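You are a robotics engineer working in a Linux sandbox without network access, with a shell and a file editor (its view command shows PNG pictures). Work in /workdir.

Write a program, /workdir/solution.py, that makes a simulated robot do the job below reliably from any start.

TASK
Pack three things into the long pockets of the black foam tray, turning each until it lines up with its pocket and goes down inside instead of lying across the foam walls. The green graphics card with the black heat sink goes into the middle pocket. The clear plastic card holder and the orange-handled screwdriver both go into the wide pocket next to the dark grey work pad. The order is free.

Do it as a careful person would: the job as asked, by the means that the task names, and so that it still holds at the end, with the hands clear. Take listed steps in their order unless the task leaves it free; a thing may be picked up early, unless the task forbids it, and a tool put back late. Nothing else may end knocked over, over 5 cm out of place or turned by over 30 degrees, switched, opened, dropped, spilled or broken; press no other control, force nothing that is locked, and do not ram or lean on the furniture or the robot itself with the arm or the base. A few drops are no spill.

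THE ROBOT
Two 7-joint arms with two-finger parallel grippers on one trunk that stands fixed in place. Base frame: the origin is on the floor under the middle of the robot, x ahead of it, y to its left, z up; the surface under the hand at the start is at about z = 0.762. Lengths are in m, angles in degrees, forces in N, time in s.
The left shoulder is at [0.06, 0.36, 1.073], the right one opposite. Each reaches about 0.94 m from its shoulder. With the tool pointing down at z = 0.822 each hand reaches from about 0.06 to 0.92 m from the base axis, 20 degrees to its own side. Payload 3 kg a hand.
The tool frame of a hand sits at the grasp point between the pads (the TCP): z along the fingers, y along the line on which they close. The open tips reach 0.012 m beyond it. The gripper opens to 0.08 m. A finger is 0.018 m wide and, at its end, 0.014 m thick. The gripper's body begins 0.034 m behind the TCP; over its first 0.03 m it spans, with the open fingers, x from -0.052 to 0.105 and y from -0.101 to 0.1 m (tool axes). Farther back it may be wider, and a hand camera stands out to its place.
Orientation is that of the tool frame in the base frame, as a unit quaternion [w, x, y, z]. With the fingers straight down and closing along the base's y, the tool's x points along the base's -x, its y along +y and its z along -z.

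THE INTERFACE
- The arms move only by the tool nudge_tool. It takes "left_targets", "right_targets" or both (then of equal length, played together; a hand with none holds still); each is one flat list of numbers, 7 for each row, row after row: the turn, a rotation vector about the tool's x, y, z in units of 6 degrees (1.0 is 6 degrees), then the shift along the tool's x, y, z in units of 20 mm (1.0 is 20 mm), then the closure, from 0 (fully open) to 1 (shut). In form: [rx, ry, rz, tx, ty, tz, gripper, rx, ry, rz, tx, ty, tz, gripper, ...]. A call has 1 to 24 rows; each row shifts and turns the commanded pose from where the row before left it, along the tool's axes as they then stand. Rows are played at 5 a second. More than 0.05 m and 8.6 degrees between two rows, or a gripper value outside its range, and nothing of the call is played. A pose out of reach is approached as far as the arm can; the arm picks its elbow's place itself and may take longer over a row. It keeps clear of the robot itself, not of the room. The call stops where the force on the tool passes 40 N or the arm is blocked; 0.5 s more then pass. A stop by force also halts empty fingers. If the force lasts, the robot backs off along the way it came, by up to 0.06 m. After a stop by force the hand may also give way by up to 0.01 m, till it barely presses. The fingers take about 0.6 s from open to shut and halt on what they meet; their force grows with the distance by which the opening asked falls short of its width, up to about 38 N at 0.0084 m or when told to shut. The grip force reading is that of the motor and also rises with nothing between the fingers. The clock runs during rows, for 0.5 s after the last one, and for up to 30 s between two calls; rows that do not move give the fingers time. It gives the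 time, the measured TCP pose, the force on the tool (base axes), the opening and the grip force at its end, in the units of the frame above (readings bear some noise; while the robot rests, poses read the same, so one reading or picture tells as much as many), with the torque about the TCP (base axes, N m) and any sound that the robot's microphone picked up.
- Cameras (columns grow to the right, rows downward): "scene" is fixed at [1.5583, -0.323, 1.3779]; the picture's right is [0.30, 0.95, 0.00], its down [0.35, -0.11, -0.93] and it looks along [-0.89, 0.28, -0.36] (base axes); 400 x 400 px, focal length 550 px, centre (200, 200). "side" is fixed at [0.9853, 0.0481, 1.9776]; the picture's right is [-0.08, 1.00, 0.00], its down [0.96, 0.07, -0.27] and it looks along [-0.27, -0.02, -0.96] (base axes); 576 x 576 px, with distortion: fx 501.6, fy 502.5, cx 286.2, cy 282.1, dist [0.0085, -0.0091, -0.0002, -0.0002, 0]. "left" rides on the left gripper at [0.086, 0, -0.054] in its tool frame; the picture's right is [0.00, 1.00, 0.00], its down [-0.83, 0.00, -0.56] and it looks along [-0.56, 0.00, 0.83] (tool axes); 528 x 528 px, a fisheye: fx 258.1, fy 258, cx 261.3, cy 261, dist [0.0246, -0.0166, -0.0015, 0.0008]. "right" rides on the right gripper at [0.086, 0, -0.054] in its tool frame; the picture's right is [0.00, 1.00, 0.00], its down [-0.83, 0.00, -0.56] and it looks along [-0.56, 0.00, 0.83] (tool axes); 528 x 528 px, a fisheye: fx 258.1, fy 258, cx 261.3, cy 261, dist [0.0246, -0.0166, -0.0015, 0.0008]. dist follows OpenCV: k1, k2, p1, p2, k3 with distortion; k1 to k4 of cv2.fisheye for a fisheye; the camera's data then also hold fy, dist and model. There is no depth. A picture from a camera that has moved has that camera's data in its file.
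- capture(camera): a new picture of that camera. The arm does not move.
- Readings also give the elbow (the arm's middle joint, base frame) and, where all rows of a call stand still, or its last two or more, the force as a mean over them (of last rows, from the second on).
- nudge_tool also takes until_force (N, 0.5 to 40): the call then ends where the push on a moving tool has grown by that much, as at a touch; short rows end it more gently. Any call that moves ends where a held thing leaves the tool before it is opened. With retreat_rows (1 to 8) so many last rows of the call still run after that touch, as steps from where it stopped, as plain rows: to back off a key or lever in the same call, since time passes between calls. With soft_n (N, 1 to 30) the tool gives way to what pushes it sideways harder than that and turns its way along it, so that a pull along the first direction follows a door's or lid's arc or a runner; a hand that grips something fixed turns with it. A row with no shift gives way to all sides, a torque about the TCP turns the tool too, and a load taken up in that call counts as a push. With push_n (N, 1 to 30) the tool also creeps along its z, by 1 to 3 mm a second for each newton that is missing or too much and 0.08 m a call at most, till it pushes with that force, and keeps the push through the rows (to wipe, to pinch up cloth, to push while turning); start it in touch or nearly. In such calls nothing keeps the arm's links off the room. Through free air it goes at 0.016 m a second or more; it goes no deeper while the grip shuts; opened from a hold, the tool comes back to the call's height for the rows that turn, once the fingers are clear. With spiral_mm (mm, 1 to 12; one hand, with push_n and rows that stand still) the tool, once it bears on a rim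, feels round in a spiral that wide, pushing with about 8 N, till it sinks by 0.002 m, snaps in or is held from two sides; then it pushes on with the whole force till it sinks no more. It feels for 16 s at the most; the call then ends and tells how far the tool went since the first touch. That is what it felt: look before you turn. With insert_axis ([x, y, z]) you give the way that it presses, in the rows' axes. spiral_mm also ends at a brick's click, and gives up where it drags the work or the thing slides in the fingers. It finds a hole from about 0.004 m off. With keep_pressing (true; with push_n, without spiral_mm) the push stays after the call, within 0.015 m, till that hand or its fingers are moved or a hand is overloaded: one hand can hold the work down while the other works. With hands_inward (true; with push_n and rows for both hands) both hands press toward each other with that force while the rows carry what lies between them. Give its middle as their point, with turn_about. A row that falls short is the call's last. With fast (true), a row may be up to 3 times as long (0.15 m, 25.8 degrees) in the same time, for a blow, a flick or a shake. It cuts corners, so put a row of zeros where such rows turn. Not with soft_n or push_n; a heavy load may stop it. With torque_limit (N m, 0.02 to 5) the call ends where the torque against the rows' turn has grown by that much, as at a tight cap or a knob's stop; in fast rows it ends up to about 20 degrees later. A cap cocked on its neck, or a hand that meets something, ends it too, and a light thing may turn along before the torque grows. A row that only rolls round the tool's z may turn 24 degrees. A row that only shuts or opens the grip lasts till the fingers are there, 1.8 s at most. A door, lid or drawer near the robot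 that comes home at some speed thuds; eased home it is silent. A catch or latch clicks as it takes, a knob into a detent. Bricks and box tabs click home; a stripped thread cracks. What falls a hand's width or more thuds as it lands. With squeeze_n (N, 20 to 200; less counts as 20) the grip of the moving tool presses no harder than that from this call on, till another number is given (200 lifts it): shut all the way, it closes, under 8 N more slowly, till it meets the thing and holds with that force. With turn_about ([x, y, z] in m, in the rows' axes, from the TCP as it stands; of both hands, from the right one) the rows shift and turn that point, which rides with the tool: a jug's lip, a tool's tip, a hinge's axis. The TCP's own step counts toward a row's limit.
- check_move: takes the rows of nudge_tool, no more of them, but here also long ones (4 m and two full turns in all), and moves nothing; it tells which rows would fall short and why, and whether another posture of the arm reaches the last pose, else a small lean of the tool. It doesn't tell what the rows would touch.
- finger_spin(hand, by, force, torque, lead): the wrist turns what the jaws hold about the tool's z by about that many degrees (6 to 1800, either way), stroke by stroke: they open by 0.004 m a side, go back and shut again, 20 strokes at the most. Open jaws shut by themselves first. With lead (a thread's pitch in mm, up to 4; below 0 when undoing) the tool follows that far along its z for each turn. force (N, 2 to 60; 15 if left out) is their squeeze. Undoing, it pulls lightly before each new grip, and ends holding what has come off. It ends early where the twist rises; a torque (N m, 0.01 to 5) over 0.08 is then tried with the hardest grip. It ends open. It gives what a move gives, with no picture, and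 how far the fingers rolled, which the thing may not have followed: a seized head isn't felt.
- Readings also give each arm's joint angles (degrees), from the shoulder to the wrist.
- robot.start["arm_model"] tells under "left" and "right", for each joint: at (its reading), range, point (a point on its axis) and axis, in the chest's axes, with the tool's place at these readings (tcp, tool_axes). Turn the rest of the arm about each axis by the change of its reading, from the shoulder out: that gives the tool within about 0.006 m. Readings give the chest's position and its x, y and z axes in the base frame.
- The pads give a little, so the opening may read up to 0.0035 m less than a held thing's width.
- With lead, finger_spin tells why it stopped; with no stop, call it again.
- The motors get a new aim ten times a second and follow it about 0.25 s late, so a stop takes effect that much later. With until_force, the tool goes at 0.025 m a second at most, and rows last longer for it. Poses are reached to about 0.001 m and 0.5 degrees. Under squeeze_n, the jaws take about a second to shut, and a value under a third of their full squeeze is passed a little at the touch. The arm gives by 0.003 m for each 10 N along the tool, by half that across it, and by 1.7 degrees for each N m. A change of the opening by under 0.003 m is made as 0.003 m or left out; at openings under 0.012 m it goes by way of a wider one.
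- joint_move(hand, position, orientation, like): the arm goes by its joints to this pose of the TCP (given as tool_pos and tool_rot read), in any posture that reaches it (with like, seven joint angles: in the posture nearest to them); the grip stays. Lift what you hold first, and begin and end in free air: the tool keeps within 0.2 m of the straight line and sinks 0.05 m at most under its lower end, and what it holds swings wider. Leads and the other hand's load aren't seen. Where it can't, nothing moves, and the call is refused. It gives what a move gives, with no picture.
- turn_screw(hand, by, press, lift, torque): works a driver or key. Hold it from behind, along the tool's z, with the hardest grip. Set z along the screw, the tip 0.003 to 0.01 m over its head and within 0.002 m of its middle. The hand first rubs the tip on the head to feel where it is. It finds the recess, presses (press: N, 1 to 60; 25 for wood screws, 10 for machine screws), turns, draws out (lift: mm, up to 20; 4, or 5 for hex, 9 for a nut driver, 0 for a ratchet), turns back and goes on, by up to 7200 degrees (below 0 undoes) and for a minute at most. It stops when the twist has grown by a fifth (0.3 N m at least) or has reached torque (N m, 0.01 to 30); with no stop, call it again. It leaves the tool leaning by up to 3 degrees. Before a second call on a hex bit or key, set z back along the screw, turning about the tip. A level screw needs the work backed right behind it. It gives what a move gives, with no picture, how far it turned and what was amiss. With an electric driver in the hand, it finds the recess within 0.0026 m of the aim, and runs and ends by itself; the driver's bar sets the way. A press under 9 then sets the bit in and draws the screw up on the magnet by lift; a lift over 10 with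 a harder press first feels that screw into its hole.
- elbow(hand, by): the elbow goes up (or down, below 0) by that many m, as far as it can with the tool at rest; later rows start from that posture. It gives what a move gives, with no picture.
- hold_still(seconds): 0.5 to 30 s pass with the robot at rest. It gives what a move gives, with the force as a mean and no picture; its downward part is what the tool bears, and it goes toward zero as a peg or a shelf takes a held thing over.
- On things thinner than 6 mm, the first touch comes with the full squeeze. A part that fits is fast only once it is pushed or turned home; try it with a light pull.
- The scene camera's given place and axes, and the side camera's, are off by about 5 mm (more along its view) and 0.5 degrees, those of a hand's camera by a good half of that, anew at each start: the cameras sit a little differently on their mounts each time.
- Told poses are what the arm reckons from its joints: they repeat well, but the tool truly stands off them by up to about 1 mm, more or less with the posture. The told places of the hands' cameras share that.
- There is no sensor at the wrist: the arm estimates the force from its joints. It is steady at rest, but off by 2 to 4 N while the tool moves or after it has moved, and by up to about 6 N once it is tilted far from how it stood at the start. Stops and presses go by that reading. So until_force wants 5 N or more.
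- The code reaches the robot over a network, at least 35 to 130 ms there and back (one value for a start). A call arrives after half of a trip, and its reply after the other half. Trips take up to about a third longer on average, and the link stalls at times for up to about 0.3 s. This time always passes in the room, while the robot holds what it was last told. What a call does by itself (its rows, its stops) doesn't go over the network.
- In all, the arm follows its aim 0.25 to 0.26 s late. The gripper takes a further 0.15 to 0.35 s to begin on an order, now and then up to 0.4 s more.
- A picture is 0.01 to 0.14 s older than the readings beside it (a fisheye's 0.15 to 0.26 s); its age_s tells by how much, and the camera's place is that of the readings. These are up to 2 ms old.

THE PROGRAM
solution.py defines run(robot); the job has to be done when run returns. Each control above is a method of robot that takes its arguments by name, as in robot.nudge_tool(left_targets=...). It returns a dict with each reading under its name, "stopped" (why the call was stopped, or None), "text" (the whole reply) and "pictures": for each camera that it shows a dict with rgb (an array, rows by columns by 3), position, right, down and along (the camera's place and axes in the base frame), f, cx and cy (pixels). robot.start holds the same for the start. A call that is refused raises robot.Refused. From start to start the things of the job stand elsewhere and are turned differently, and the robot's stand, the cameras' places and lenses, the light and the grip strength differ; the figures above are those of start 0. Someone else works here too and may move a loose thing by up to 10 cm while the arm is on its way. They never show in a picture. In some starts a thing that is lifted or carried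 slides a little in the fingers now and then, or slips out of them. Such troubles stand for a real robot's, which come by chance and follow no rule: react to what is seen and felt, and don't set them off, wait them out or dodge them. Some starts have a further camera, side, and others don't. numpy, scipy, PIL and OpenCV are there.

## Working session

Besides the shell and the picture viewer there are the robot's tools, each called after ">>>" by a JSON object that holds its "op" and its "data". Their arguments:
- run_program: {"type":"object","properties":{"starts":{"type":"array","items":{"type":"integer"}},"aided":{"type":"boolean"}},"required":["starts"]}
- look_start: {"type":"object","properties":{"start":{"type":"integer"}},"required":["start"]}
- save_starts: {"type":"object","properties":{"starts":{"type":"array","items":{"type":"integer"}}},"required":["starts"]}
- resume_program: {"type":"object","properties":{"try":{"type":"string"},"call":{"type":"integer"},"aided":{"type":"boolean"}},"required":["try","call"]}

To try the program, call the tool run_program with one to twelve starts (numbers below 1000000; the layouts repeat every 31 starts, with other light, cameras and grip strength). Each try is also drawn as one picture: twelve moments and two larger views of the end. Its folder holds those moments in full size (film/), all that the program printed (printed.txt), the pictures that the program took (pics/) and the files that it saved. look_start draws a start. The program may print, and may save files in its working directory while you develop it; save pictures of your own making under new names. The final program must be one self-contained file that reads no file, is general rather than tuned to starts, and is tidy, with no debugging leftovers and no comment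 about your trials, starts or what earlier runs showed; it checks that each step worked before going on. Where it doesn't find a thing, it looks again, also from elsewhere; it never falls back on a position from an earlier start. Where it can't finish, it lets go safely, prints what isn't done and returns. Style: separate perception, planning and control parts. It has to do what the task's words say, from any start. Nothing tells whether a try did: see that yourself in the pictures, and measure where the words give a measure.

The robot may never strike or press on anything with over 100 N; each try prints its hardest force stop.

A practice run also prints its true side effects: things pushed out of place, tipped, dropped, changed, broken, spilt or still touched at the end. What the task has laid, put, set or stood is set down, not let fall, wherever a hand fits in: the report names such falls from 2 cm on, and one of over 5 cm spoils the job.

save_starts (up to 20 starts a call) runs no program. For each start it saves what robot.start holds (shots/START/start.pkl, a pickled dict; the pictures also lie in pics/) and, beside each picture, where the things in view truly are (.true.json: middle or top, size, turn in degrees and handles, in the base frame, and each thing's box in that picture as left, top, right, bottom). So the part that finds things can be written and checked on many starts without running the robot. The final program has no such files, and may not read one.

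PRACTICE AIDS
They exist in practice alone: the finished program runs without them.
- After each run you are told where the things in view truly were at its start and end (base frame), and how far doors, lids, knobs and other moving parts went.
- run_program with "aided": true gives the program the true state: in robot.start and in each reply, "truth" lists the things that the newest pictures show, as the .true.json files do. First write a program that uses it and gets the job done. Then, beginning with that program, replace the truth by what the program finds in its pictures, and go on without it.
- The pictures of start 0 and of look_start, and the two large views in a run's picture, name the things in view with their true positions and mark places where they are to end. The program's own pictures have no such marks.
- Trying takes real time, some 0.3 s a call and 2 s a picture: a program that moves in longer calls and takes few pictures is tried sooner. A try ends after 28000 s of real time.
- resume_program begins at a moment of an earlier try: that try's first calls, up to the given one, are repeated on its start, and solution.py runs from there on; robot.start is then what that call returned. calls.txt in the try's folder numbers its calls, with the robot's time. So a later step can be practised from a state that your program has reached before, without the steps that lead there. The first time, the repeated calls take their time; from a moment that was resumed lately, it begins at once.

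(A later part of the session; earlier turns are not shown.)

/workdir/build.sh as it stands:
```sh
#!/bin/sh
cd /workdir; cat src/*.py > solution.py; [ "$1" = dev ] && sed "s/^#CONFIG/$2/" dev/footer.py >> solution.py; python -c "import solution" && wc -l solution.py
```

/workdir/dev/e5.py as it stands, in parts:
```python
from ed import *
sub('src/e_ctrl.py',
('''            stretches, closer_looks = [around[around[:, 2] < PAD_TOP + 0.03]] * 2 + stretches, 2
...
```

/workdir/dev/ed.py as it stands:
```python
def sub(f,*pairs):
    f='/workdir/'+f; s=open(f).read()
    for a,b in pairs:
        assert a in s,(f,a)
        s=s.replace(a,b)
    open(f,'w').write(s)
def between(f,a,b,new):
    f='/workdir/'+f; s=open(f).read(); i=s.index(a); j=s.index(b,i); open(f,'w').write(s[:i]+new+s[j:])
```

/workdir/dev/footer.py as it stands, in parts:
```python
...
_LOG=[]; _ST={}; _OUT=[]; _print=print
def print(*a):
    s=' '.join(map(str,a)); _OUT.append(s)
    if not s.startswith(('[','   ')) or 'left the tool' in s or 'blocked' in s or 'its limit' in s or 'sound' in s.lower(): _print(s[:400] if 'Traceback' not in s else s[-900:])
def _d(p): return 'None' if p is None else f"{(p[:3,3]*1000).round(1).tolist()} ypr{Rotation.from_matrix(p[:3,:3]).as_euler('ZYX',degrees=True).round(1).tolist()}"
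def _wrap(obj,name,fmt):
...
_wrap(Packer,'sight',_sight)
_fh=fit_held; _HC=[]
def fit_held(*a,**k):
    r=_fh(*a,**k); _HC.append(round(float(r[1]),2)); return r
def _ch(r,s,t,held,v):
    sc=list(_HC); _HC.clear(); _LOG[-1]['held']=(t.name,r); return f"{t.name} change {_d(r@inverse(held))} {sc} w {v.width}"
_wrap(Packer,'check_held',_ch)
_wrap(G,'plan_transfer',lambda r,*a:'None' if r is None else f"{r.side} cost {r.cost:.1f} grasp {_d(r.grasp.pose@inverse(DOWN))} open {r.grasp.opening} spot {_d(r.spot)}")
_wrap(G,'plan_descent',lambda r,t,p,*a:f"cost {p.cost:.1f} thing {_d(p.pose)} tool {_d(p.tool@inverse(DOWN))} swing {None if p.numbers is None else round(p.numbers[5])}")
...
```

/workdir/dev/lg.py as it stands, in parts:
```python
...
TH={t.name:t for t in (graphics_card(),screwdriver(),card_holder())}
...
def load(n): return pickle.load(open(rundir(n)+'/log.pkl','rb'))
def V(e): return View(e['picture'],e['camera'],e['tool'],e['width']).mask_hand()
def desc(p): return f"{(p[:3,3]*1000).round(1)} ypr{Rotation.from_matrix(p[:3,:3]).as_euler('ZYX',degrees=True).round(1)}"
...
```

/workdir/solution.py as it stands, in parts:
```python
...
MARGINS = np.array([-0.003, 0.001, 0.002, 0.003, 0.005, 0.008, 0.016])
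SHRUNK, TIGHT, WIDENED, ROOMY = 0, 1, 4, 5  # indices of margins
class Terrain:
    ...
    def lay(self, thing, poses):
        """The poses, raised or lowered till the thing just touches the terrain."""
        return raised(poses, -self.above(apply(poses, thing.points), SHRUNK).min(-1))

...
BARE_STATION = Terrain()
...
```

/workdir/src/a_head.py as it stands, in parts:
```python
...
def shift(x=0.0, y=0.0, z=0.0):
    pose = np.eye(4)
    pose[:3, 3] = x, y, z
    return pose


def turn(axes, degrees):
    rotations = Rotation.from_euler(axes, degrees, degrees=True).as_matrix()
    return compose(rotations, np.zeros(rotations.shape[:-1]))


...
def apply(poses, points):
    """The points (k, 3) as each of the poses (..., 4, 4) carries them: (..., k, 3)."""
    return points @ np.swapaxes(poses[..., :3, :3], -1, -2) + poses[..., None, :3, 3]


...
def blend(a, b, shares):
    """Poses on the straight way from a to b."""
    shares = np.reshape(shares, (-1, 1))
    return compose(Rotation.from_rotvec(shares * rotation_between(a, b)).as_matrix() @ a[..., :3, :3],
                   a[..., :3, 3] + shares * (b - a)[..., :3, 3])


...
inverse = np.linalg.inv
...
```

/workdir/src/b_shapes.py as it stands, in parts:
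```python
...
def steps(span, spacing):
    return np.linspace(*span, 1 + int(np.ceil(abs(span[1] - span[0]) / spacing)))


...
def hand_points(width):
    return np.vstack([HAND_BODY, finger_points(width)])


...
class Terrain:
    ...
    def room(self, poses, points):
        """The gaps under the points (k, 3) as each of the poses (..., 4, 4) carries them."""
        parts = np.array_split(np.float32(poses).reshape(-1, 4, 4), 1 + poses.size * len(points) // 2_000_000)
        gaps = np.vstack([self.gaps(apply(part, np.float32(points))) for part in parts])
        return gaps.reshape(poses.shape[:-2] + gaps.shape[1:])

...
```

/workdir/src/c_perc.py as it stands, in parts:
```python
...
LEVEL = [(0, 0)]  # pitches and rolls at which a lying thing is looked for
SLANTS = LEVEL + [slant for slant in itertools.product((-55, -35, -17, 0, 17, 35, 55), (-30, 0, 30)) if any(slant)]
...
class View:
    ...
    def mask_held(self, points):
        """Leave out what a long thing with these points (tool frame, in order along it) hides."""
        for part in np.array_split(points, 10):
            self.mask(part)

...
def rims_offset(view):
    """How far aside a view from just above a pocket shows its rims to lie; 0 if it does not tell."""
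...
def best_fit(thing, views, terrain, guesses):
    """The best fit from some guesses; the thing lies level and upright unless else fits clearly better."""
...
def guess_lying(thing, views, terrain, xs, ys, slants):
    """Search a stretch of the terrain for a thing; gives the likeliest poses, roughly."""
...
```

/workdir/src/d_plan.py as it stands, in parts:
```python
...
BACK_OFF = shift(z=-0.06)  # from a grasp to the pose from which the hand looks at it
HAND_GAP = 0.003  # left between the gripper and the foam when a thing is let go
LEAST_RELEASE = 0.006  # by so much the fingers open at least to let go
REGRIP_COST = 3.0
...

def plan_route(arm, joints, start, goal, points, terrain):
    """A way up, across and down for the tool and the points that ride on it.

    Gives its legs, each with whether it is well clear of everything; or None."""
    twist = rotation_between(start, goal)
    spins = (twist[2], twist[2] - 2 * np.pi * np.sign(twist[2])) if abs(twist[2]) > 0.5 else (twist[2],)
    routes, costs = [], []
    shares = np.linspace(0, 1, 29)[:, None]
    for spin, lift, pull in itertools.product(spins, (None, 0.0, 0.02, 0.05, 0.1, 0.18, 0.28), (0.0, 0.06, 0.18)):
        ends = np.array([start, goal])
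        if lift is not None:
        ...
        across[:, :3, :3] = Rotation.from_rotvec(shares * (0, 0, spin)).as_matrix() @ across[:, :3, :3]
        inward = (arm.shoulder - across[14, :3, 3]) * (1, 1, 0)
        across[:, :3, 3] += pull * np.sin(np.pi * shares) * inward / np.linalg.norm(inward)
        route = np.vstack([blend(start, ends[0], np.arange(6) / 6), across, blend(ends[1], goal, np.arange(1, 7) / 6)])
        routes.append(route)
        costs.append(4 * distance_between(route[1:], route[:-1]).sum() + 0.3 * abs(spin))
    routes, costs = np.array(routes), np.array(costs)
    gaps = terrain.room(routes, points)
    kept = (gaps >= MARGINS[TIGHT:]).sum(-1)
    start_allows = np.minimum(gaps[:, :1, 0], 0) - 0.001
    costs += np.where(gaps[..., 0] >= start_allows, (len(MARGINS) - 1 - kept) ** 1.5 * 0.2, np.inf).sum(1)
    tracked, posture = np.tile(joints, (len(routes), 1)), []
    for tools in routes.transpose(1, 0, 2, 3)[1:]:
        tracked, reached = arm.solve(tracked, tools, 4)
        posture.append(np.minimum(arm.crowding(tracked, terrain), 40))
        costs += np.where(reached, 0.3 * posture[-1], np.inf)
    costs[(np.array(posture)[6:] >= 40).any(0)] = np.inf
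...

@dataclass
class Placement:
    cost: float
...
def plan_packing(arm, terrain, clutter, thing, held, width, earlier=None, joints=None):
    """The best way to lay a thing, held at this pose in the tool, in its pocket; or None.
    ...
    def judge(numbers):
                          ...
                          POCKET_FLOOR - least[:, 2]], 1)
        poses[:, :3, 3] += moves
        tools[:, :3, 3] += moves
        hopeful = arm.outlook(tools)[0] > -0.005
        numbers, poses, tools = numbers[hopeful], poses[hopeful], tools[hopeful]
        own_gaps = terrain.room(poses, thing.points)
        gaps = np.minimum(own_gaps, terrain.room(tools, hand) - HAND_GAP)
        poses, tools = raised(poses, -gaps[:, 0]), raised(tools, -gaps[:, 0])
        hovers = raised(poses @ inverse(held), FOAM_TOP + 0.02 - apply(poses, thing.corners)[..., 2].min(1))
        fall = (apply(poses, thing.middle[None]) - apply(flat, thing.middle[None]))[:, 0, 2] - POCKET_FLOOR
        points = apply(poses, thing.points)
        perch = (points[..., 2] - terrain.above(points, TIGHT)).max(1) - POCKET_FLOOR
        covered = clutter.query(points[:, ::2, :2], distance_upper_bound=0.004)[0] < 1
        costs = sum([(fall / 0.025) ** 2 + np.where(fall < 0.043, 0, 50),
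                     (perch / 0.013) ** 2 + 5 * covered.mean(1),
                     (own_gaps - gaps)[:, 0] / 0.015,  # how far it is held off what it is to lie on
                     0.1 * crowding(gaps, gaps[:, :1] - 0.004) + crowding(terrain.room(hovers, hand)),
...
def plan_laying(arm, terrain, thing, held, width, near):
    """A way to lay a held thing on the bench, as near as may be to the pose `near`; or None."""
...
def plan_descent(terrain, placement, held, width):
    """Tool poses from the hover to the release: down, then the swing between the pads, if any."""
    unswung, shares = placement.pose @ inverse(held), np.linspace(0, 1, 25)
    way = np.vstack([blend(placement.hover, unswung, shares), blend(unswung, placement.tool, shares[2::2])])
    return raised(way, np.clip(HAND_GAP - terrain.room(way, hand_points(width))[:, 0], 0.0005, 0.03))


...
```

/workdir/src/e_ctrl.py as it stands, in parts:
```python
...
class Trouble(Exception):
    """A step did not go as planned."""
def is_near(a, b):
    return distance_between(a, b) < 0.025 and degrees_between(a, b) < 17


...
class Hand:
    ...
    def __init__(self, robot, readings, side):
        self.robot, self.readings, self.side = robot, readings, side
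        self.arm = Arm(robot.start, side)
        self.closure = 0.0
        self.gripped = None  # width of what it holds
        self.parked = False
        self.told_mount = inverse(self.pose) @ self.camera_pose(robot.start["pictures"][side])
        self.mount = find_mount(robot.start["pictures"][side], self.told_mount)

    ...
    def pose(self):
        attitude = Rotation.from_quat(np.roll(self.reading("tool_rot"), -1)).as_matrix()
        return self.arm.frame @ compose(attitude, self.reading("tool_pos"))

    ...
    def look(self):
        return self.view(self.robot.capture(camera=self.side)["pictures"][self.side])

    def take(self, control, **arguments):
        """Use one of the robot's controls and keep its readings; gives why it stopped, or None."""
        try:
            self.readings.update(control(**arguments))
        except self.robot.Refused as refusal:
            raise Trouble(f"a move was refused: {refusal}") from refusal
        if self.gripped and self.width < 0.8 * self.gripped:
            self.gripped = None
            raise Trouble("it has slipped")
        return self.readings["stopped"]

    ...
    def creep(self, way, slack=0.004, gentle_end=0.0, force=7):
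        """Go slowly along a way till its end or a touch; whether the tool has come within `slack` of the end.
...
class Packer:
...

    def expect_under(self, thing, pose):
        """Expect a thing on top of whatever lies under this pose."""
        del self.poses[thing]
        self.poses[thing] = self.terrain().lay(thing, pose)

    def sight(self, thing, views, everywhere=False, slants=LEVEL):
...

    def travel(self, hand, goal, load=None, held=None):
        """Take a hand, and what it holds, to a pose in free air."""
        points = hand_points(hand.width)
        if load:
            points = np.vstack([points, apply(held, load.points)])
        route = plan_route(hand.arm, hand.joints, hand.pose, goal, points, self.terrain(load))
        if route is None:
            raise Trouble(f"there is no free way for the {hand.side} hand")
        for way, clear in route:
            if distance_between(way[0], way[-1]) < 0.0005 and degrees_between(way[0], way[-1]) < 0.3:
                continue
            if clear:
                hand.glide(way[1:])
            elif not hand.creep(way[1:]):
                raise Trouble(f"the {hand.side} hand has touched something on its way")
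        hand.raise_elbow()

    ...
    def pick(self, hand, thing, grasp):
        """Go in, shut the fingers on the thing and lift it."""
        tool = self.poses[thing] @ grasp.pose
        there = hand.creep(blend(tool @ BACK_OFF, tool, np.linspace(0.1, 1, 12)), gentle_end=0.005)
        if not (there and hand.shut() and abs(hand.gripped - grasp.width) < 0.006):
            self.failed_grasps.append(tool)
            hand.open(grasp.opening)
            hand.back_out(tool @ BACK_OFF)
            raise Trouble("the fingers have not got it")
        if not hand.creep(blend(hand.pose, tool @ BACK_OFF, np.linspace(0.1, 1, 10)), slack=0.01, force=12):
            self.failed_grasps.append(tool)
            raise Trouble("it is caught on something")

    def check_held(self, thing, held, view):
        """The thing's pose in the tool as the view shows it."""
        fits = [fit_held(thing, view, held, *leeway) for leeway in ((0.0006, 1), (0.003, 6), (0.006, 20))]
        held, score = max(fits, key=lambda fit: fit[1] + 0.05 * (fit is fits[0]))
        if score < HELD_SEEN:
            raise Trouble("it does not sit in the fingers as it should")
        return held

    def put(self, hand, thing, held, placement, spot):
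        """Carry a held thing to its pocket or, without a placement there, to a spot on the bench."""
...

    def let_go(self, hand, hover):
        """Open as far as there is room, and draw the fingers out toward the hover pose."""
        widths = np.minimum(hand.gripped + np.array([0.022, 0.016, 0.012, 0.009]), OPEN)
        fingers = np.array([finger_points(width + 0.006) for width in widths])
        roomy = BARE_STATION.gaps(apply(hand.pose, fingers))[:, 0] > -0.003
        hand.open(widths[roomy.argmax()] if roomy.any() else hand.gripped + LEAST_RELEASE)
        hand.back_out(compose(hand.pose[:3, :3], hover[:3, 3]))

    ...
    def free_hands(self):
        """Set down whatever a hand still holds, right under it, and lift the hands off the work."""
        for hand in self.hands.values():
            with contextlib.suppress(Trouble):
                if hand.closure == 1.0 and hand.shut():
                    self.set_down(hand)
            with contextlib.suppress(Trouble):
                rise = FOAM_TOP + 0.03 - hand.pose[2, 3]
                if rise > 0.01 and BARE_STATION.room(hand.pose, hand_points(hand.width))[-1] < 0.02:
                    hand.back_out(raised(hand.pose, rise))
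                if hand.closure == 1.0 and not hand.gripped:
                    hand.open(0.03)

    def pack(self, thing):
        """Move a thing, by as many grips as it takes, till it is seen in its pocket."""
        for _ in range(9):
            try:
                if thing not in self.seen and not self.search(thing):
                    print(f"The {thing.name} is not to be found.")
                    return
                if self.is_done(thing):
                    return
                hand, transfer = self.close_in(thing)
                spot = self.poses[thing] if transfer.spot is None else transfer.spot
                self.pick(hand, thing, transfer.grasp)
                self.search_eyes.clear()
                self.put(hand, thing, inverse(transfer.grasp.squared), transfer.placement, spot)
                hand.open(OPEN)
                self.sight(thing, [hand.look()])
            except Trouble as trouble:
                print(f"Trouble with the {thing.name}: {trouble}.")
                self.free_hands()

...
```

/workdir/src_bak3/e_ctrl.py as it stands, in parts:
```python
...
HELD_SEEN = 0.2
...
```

View /workdir/dev/m.png

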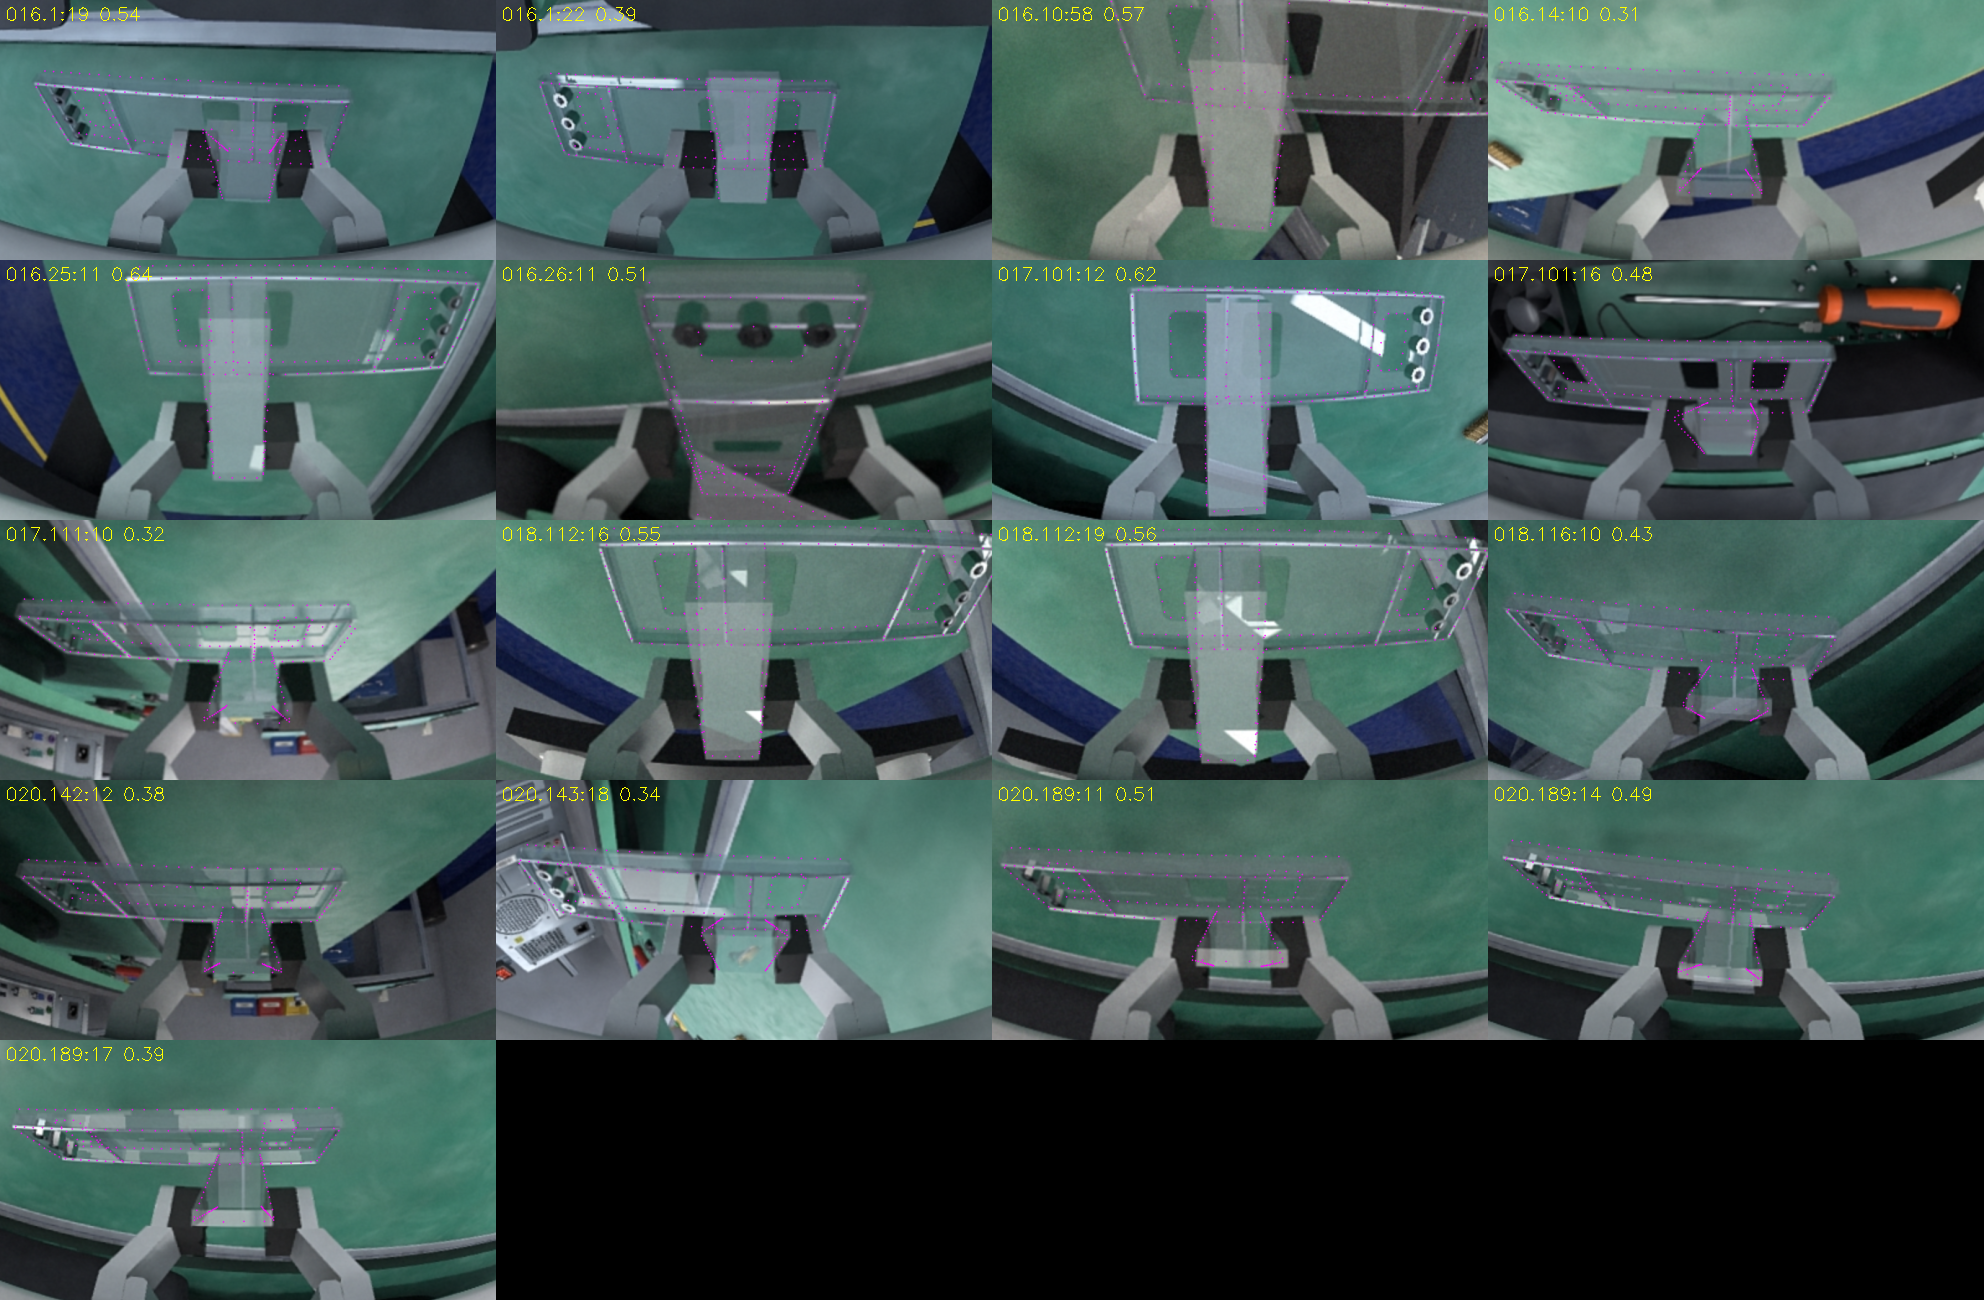

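```bash
cd /workdir/dev; cat > e3.py <<'E'
from ed import *
sub('src/d_plan.py',
('''LEAST_RELEASE = 0.006 ''','''SAG = 0.03  # room left under a carried thing, which may slide and turn in the fingers
LEAST_RELEASE = 0.006 '''),
('''def plan_route(arm, joints, start, goal, points, terrain):
    """A way up, across and down for the tool and the points that ride on it.
''','''def plan_route(arm, joints, start, goal, points, terrain, headroom):
    """A way up, across and down for the tool and the points that ride on it, with room to spare under them.
'''),
('kept = (gaps >= MARGINS[TIGHT:]).sum(-1)','kept = (gaps >= MARGINS[TIGHT:] + headroom).sum(-1)'),
('FOAM_TOP + 0.02 - apply(poses, thing.corners)','FOAM_TOP + SAG + 0.02 - apply(poses, thing.corners)'),
('''@dataclass
class Placement:''','''def plan_lift(terrain, thing, pose, tool):
    """The tool pose to which a thing just gripped is lifted: straight back, or out from under the pad too."""
    ends = np.array([shift(-out) @ tool @ BACK_OFF for out in steps((0, 0.07), 0.01)])
    is_free = terrain.room(ends @ inverse(tool) @ pose, thing.points)[:, 0] > -0.001
    return ends[is_free.argmax()]


@dataclass
class Placement:'''))
sub('src/e_ctrl.py',
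('''        self.parked = False
        self.told_mount''','''        self.load, self.held = None, None  # the thing that it has lifted, and its pose in the tool
        self.parked = False
        self.told_mount'''),
('''    def expect_under(self, thing, pose):
        """Expect a thing on top of whatever lies under this pose."""
        del self.poses[thing]
        self.poses[thing] = self.terrain().lay(thing, pose)
''','''    def unload(self, hand):
        """Expect a hand's load on top of whatever lies under it now."""
        thing, hand.load = hand.load, None
        del self.poses[thing]
        self.poses[thing] = self.terrain().lay(hand.pose @ hand.held, thing.points)
'''),
('''    def travel(self, hand, goal, load=None, held=None):''','''    def travel(self, hand, goal):'''),
('''        points = hand_points(hand.width)
        if load:
            points = np.vstack([points, apply(held, load.points)])
        route = plan_route(hand.arm, hand.joints, hand.pose, goal, points, self.terrain(load))
''','''        points, headroom = hand_points(hand.width), 0.0
        if hand.load:
            points, headroom = np.vstack([points, apply(hand.held, hand.load.points)]), SAG
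        route = plan_route(hand.arm, hand.joints, hand.pose, goal, points, self.terrain(hand.load), headroom)
'''),
('''        if not hand.creep(blend(hand.pose, tool @ BACK_OFF, np.linspace(0.1, 1, 10)), slack=0.01, force=12):
            self.failed_grasps.append(tool)
            raise Trouble("it is caught on something")
''','''        lifted = plan_lift(BARE_STATION, thing, self.poses[thing], tool)
        if not hand.creep(blend(hand.pose, lifted, np.linspace(0.1, 1, 10)), slack=0.01, force=12):
            self.failed_grasps.append(tool)
            raise Trouble("it is caught on something")
        hand.load, hand.held = thing, inverse(grasp.squared)
'''))
between('src/e_ctrl.py','    def check_held(','    def let_go(','''    def put_in_pocket(self, hand, placement):
        """Carry the hand's load over its pocket, look at it and at the rims there, and lower it in."""
        terrain, misses = self.terrain(hand.load), 0
        for _ in range(8):
            view = hand.look()
            if not hand.sees_load(view):
                raise Trouble("it does not sit in the fingers as it should")
            placement = self.replan(hand, terrain, view, placement)
            self.travel(hand, placement.hover)
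            if not is_near(view.tool, placement.hover):
                continue
            if self.lower(hand, terrain, placement):
                return
            self.clutter = cKDTree(np.vstack([self.clutter.data, apply(placement.pose, hand.load.skin)[:, :2]]))
            placement, misses = replace(placement, numbers=None), misses + 1
            if misses == 3:
                break
        raise Trouble("it does not go down into the pocket")

    def put_on_bench(self, hand, spot):
        """Lay the hand's load on the bench, as near as may be to the given pose."""
        terrain = self.terrain(hand.load)
        for _ in range(2):
            hand.sees_load(hand.look())
            placement = plan_laying(hand.arm, terrain, hand.load, hand.held, hand.gripped, spot)
            if placement is None:
                raise Trouble("there is no place for it on the bench")
            self.travel(hand, placement.hover)
            if self.lower(hand, terrain, placement):
                return
        raise Trouble("it does not go down on the bench")

    def replan(self, hand, terrain, view, placement):
        """The placement for the load as it is held now; from over the pocket, the rims are sighted anew."""
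        joints = None
        if is_near(view.tool, placement.hover):
            view.mask_held(apply(hand.held, hand.load.skin))
            hand.arm.frame = shift(y=-rims_offset(view)) @ hand.arm.frame
            joints = hand.joints
        task = hand.arm, terrain, self.clutter, hand.load, hand.held, hand.gripped
        placement = plan_packing(*task, placement.numbers, joints) or plan_packing(*task, None, joints)
        if placement is None:
            raise Trouble("it cannot be packed as it is held")
        return placement

    def lower(self, hand, terrain, placement):
        """Lower the load from the hover and let go, or go back up if it does not get down; whether it has."""
        thing, descent = hand.load, plan_descent(terrain, placement, hand.held, hand.gripped)
        if not hand.creep(descent, slack=0.012, gentle_end=0.006):
            hand.creep(descent[:1])
            return False
        self.unload(hand)
        self.poses[thing] = placement.pose
        self.let_go(hand, placement.hover)
        return True

''')
sub('src/e_ctrl.py',
('''    def take(self, control''','''    def sees_load(self, view):
        """Whether the view shows how the load sits in the fingers; if so, that pose is kept."""
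        held, score = fit_held(self.load, view, self.held)
        if score > HELD_SEEN:
            self.held = held
        return score > HELD_SEEN

    def take(self, control'''),
('''        """Set down whatever a hand still holds, right under it, and lift the hands off the work."""
        for hand in self.hands.values():
            with contextlib.suppress(Trouble):
                if hand.closure''','''        """Lay whatever a hand still holds on the bench, or else right under it, and lift the hands off the work."""
        for hand in self.hands.values():
            with contextlib.suppress(Trouble):
                if hand.load and hand.gripped:
                    self.put_on_bench(hand, self.poses[hand.load])
            if hand.load:
                self.unload(hand)
            with contextlib.suppress(Trouble):
                if hand.closure'''),
('''                spot = self.poses[thing] if transfer.spot is None else transfer.spot
''',''),
('''                self.put(hand, thing, inverse(transfer.grasp.squared), transfer.placement, spot)
''','''                if transfer.placement:
                    self.put_in_pocket(hand, transfer.placement)
                else:
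                    self.put_on_bench(hand, transfer.spot)
'''))
between('dev/footer.py','_fh=fit_held','_wrap(G,\'plan_transfer\'','''def _ch(r,t,v,held):
    _LOG[-1]['held']=(t.name,r[0]); return f"{t.name} change {_d(r[0]@inverse(held))} [{r[1]:.2f}] w {v.width}"
_wrap(G,'fit_held',_ch)
''')
E
python e3.py; cd ..; ./build.sh dev; cd dev; cat > r143b.py <<'E'
from lg import *
L=load('20.143'); th=TH['card holder']; true=shift(-.081,.097,.7715)@turn('ZYX',(7.6,-8.7,-.5))
for i in [16,17,19,20,21,22,23,24,51,52,53,54,55,56,57,58,59,60,61,62,63,64,65,66,67,73,74,75,76,78,79]:
    v=V(L[i]); out=[]
    for sl in (LEVEL,SLANTS):
        t=time.time(); p,s=best_fit(th,[v],BARE_STATION,guess_lying(th,[v],BARE_STATION,(-.22,.06),(-.04,.24),sl)); out.append(f'{s:.2f} {desc(p)} {time.time()-t:.1f}s')
    print(i,*out)
print(desc(plan_lift(BARE_STATION,th,true,true@th.grasps[0].pose)),desc(true@th.grasps[0].pose@BACK_OFF))
E
python r143b.py
```

```text
1778 solution.py
16 0.44 [-81.7 107.2 777. ] ypr[8.9 0.  0. ] 1.0s 0.73 [-70.4 117.4 815.2] ypr[ 21.3 -49.5  -2.3] 5.3s
17 0.24 [-29.4 146.  857.5] ypr[154.   0.   0.] 0.7s 0.76 [-70.9 120.2 815.4] ypr[ 20.6 -49.9  -0. ] 3.0s
19 0.34 [-73.6 -42.6 855.6] ypr[-179.7    0.     0. ] 0.9s 0.35 [-73.8 -42.6 855.6] ypr[-180.    0.    0.] 5.6s
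20 0.64 [-95.8  96.5 799.7] ypr[-171.8   17.2 -166.6] 1.1s 0.71 [-82.3  96.4 775.4] ypr[11.4 -9.9 -2. ] 5.5s
21 0.52 [-80.7  98.3 771.5] ypr[ 9.8 -7.4 -0.9] 0.8s 0.52 [-80.7  98.4 771.3] ypr[ 9.6 -7.1 -1.3] 3.5s
22 0.53 [-84.1  98.9 772.2] ypr[ 9.3 -7.8 -1.2] 1.0s 0.55 [-83.9  98.9 772.7] ypr[ 9.3 -8.1 -1.5] 5.0s
23 0.73 [-80.3  99.2 771. ] ypr[ 9.2 -7.5 -0.1] 1.0s 0.73 [-80.3  99.2 771. ] ypr[ 9.2 -7.5  0. ] 5.4s
24 0.66 [-81.2  98.2 771.8] ypr[10.1 -8.2  0.1] 0.9s 0.66 [-81.1  98.2 771.9] ypr[10.1 -8.3  0.1] 4.0s
51 0.70 [-81.2  98.5 771.1] ypr[ 9.8 -7.6 -0.1] 0.8s 0.70 [-81.2  98.6 771. ] ypr[ 9.8 -7.5 -0.1] 3.6s
52 0.85 [-80.  100.  771.2] ypr[ 8.4 -7.2 -0.9] 0.9s 0.85 [-80.  100.1 771.5] ypr[ 8.4 -7.7 -0.5] 5.0s
53 0.76 [-82.7  99.2 771.7] ypr[ 9.3 -8.1  0. ] 0.9s 0.77 [-82.8  99.2 771.8] ypr[ 9.3 -8.2  0. ] 4.2s
54 0.84 [-84.  100.  772.3] ypr[ 8.7 -8.6  0. ] 0.8s 0.84 [-84.   99.9 772.1] ypr[ 8.7 -8.4 -0.1] 4.2s
55 0.70 [-80.8  98.7 770.8] ypr[ 9.6 -7.3 -0.1] 0.7s 0.70 [-81.1  98.6 771. ] ypr[ 9.6 -7.4 -0.3] 3.1s
56 0.53 [-83.7 117.1 777. ] ypr[-167.    0.    0.] 0.9s 0.64 [-80.9  98.  770.9] ypr[10.3 -7.   0.2] 4.5s
57 0.90 [-82.4 100.2 771.9] ypr[ 8.5 -8.2 -0. ] 0.8s 0.90 [-82.3 100.2 771.9] ypr[ 8.5 -8.3  0. ] 4.5s
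58 0.68 [-80.3  99.4 770.9] ypr[ 9.1 -7.4  0. ] 0.7s 0.68 [-80.4  99.3 770.9] ypr[ 9.1 -7.4 -0.1] 3.0s
59 0.67 [-80.7  98.1 771. ] ypr[10.2 -7.5  0. ] 0.8s 0.67 [-80.6  98.  771.2] ypr[10.2 -7.6 -0.2] 3.7s
60 0.73 [-81.4 104.7 777. ] ypr[5. 0. 0.] 0.8s 0.73 [-81.4 104.7 777. ] ypr[5. 0. 0.] 4.3s
61 0.78 [-85.7  99.6 772.4] ypr[ 8.9 -7.8 -1.3] 0.7s 0.79 [-84.6  99.7 771.8] ypr[ 8.9 -8.2  0. ] 3.7s
62 0.65 [-80.8  98.6 770.9] ypr[ 9.8 -7.4  0.3] 0.7s 0.65 [-80.8  98.7 770.9] ypr[ 9.7 -7.4  0. ] 3.2s
63 0.30 [-152.6  112.8  762. ] ypr[-173.    0.    0.] 0.8s 0.44 [ 11.8 -30.  848.7] ypr[ 1.6 17.7 16.3] 3.8s
64 0.46 [-81.5 100.2 777. ] ypr[8.2 0.  0. ] 0.9s 0.46 [-81.5 100.1 777. ] ypr[8.2 0.  0. ] 5.0s
65 0.51 [-84.7 115.4 777. ] ypr[-165.6    0.     0. ] 0.9s 0.63 [-80.6  99.1 770.7] ypr[ 9.3 -7.2  0.3] 5.5s
66 0.85 [-81.  102.2 773. ] ypr[ 8.2 -7.  -4.1] 0.8s 0.85 [-81.2 103.3 773.7] ypr[ 8.7 -7.4 -4.1] 3.5s
67 0.90 [-82.5  99.  773.5] ypr[ 9.2 -8.5 -2.2] 1.0s 0.90 [-82.5  99.2 773.5] ypr[ 9.1 -8.4 -2.4] 5.1s
73 0.89 [-83.4 100.7 773. ] ypr[ 8.5 -8.1 -2.2] 1.0s 0.89 [-83.3 100.6 773. ] ypr[ 8.7 -8.  -2.2] 4.6s
74 0.59 [-85.9 123.7 771.1] ypr[-171.8    7.7    0. ] 0.8s 0.77 [-83.8 100.1 772.5] ypr[ 8.4 -7.9 -1.6] 3.7s
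75 0.70 [-80.3  99.  770.8] ypr[ 9.5 -7.1  1.2] 1.0s 0.70 [-80.4  98.9 770.8] ypr[ 9.6 -7.1  1.3] 5.3s
76 0.81 [-79.3  99.4 771.7] ypr[ 9.  -7.9  0.1] 1.0s 0.81 [-79.3  99.5 771.7] ypr[ 9.  -8.  -0.1] 5.1s
78 0.84 [-82.8 100.3 773.5] ypr[ 9.  -7.3 -4.5] 0.8s 0.84 [-82.8 100.8 773.7] ypr[ 9.6 -7.7 -4.1] 3.8s
79 0.74 [-83.3 100.3 772.6] ypr[ 8.3 -8.1 -1.5] 0.7s 0.74 [-83.4 100.4 772.6] ypr[ 8.2 -8.1 -1.5] 3.7s
[-137.    34.2  833.4] ypr[ -54.    49.9 -144.9] [-119.5   34.2  833.4] ypr[ -54.    49.9 -144.9]
```

```bash
cd /workdir; ls; cat build.sh; wc -l src/*.py solution.py; ls runs | tail -20
```

```text
build.sh
dev
pics
runs
shots
solution.py
src
src_bak3
src_bak4
src_bak5
src_bak6
start0
#!/bin/sh
cd /workdir; cat src/*.py > solution.py; [ "$1" = dev ] && sed "s/^#CONFIG/$2/" dev/footer.py >> solution.py; python -c "import solution" && wc -l solution.py
    92 src/a_head.py
   380 src/b_shapes.py
   322 src/c_perc.py
   401 src/d_plan.py
   482 src/e_ctrl.py
  1778 solution.py
  3455 total
019_start124
019_start125
019_start126
019_start127
019_start128
019_start129
019_start130
019_start131
019_start132
020_start133
020_start134
020_start138
020_start140
020_start142
020_start143
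020_start144
020_start145
020_start158
020_start189
021_start143
```

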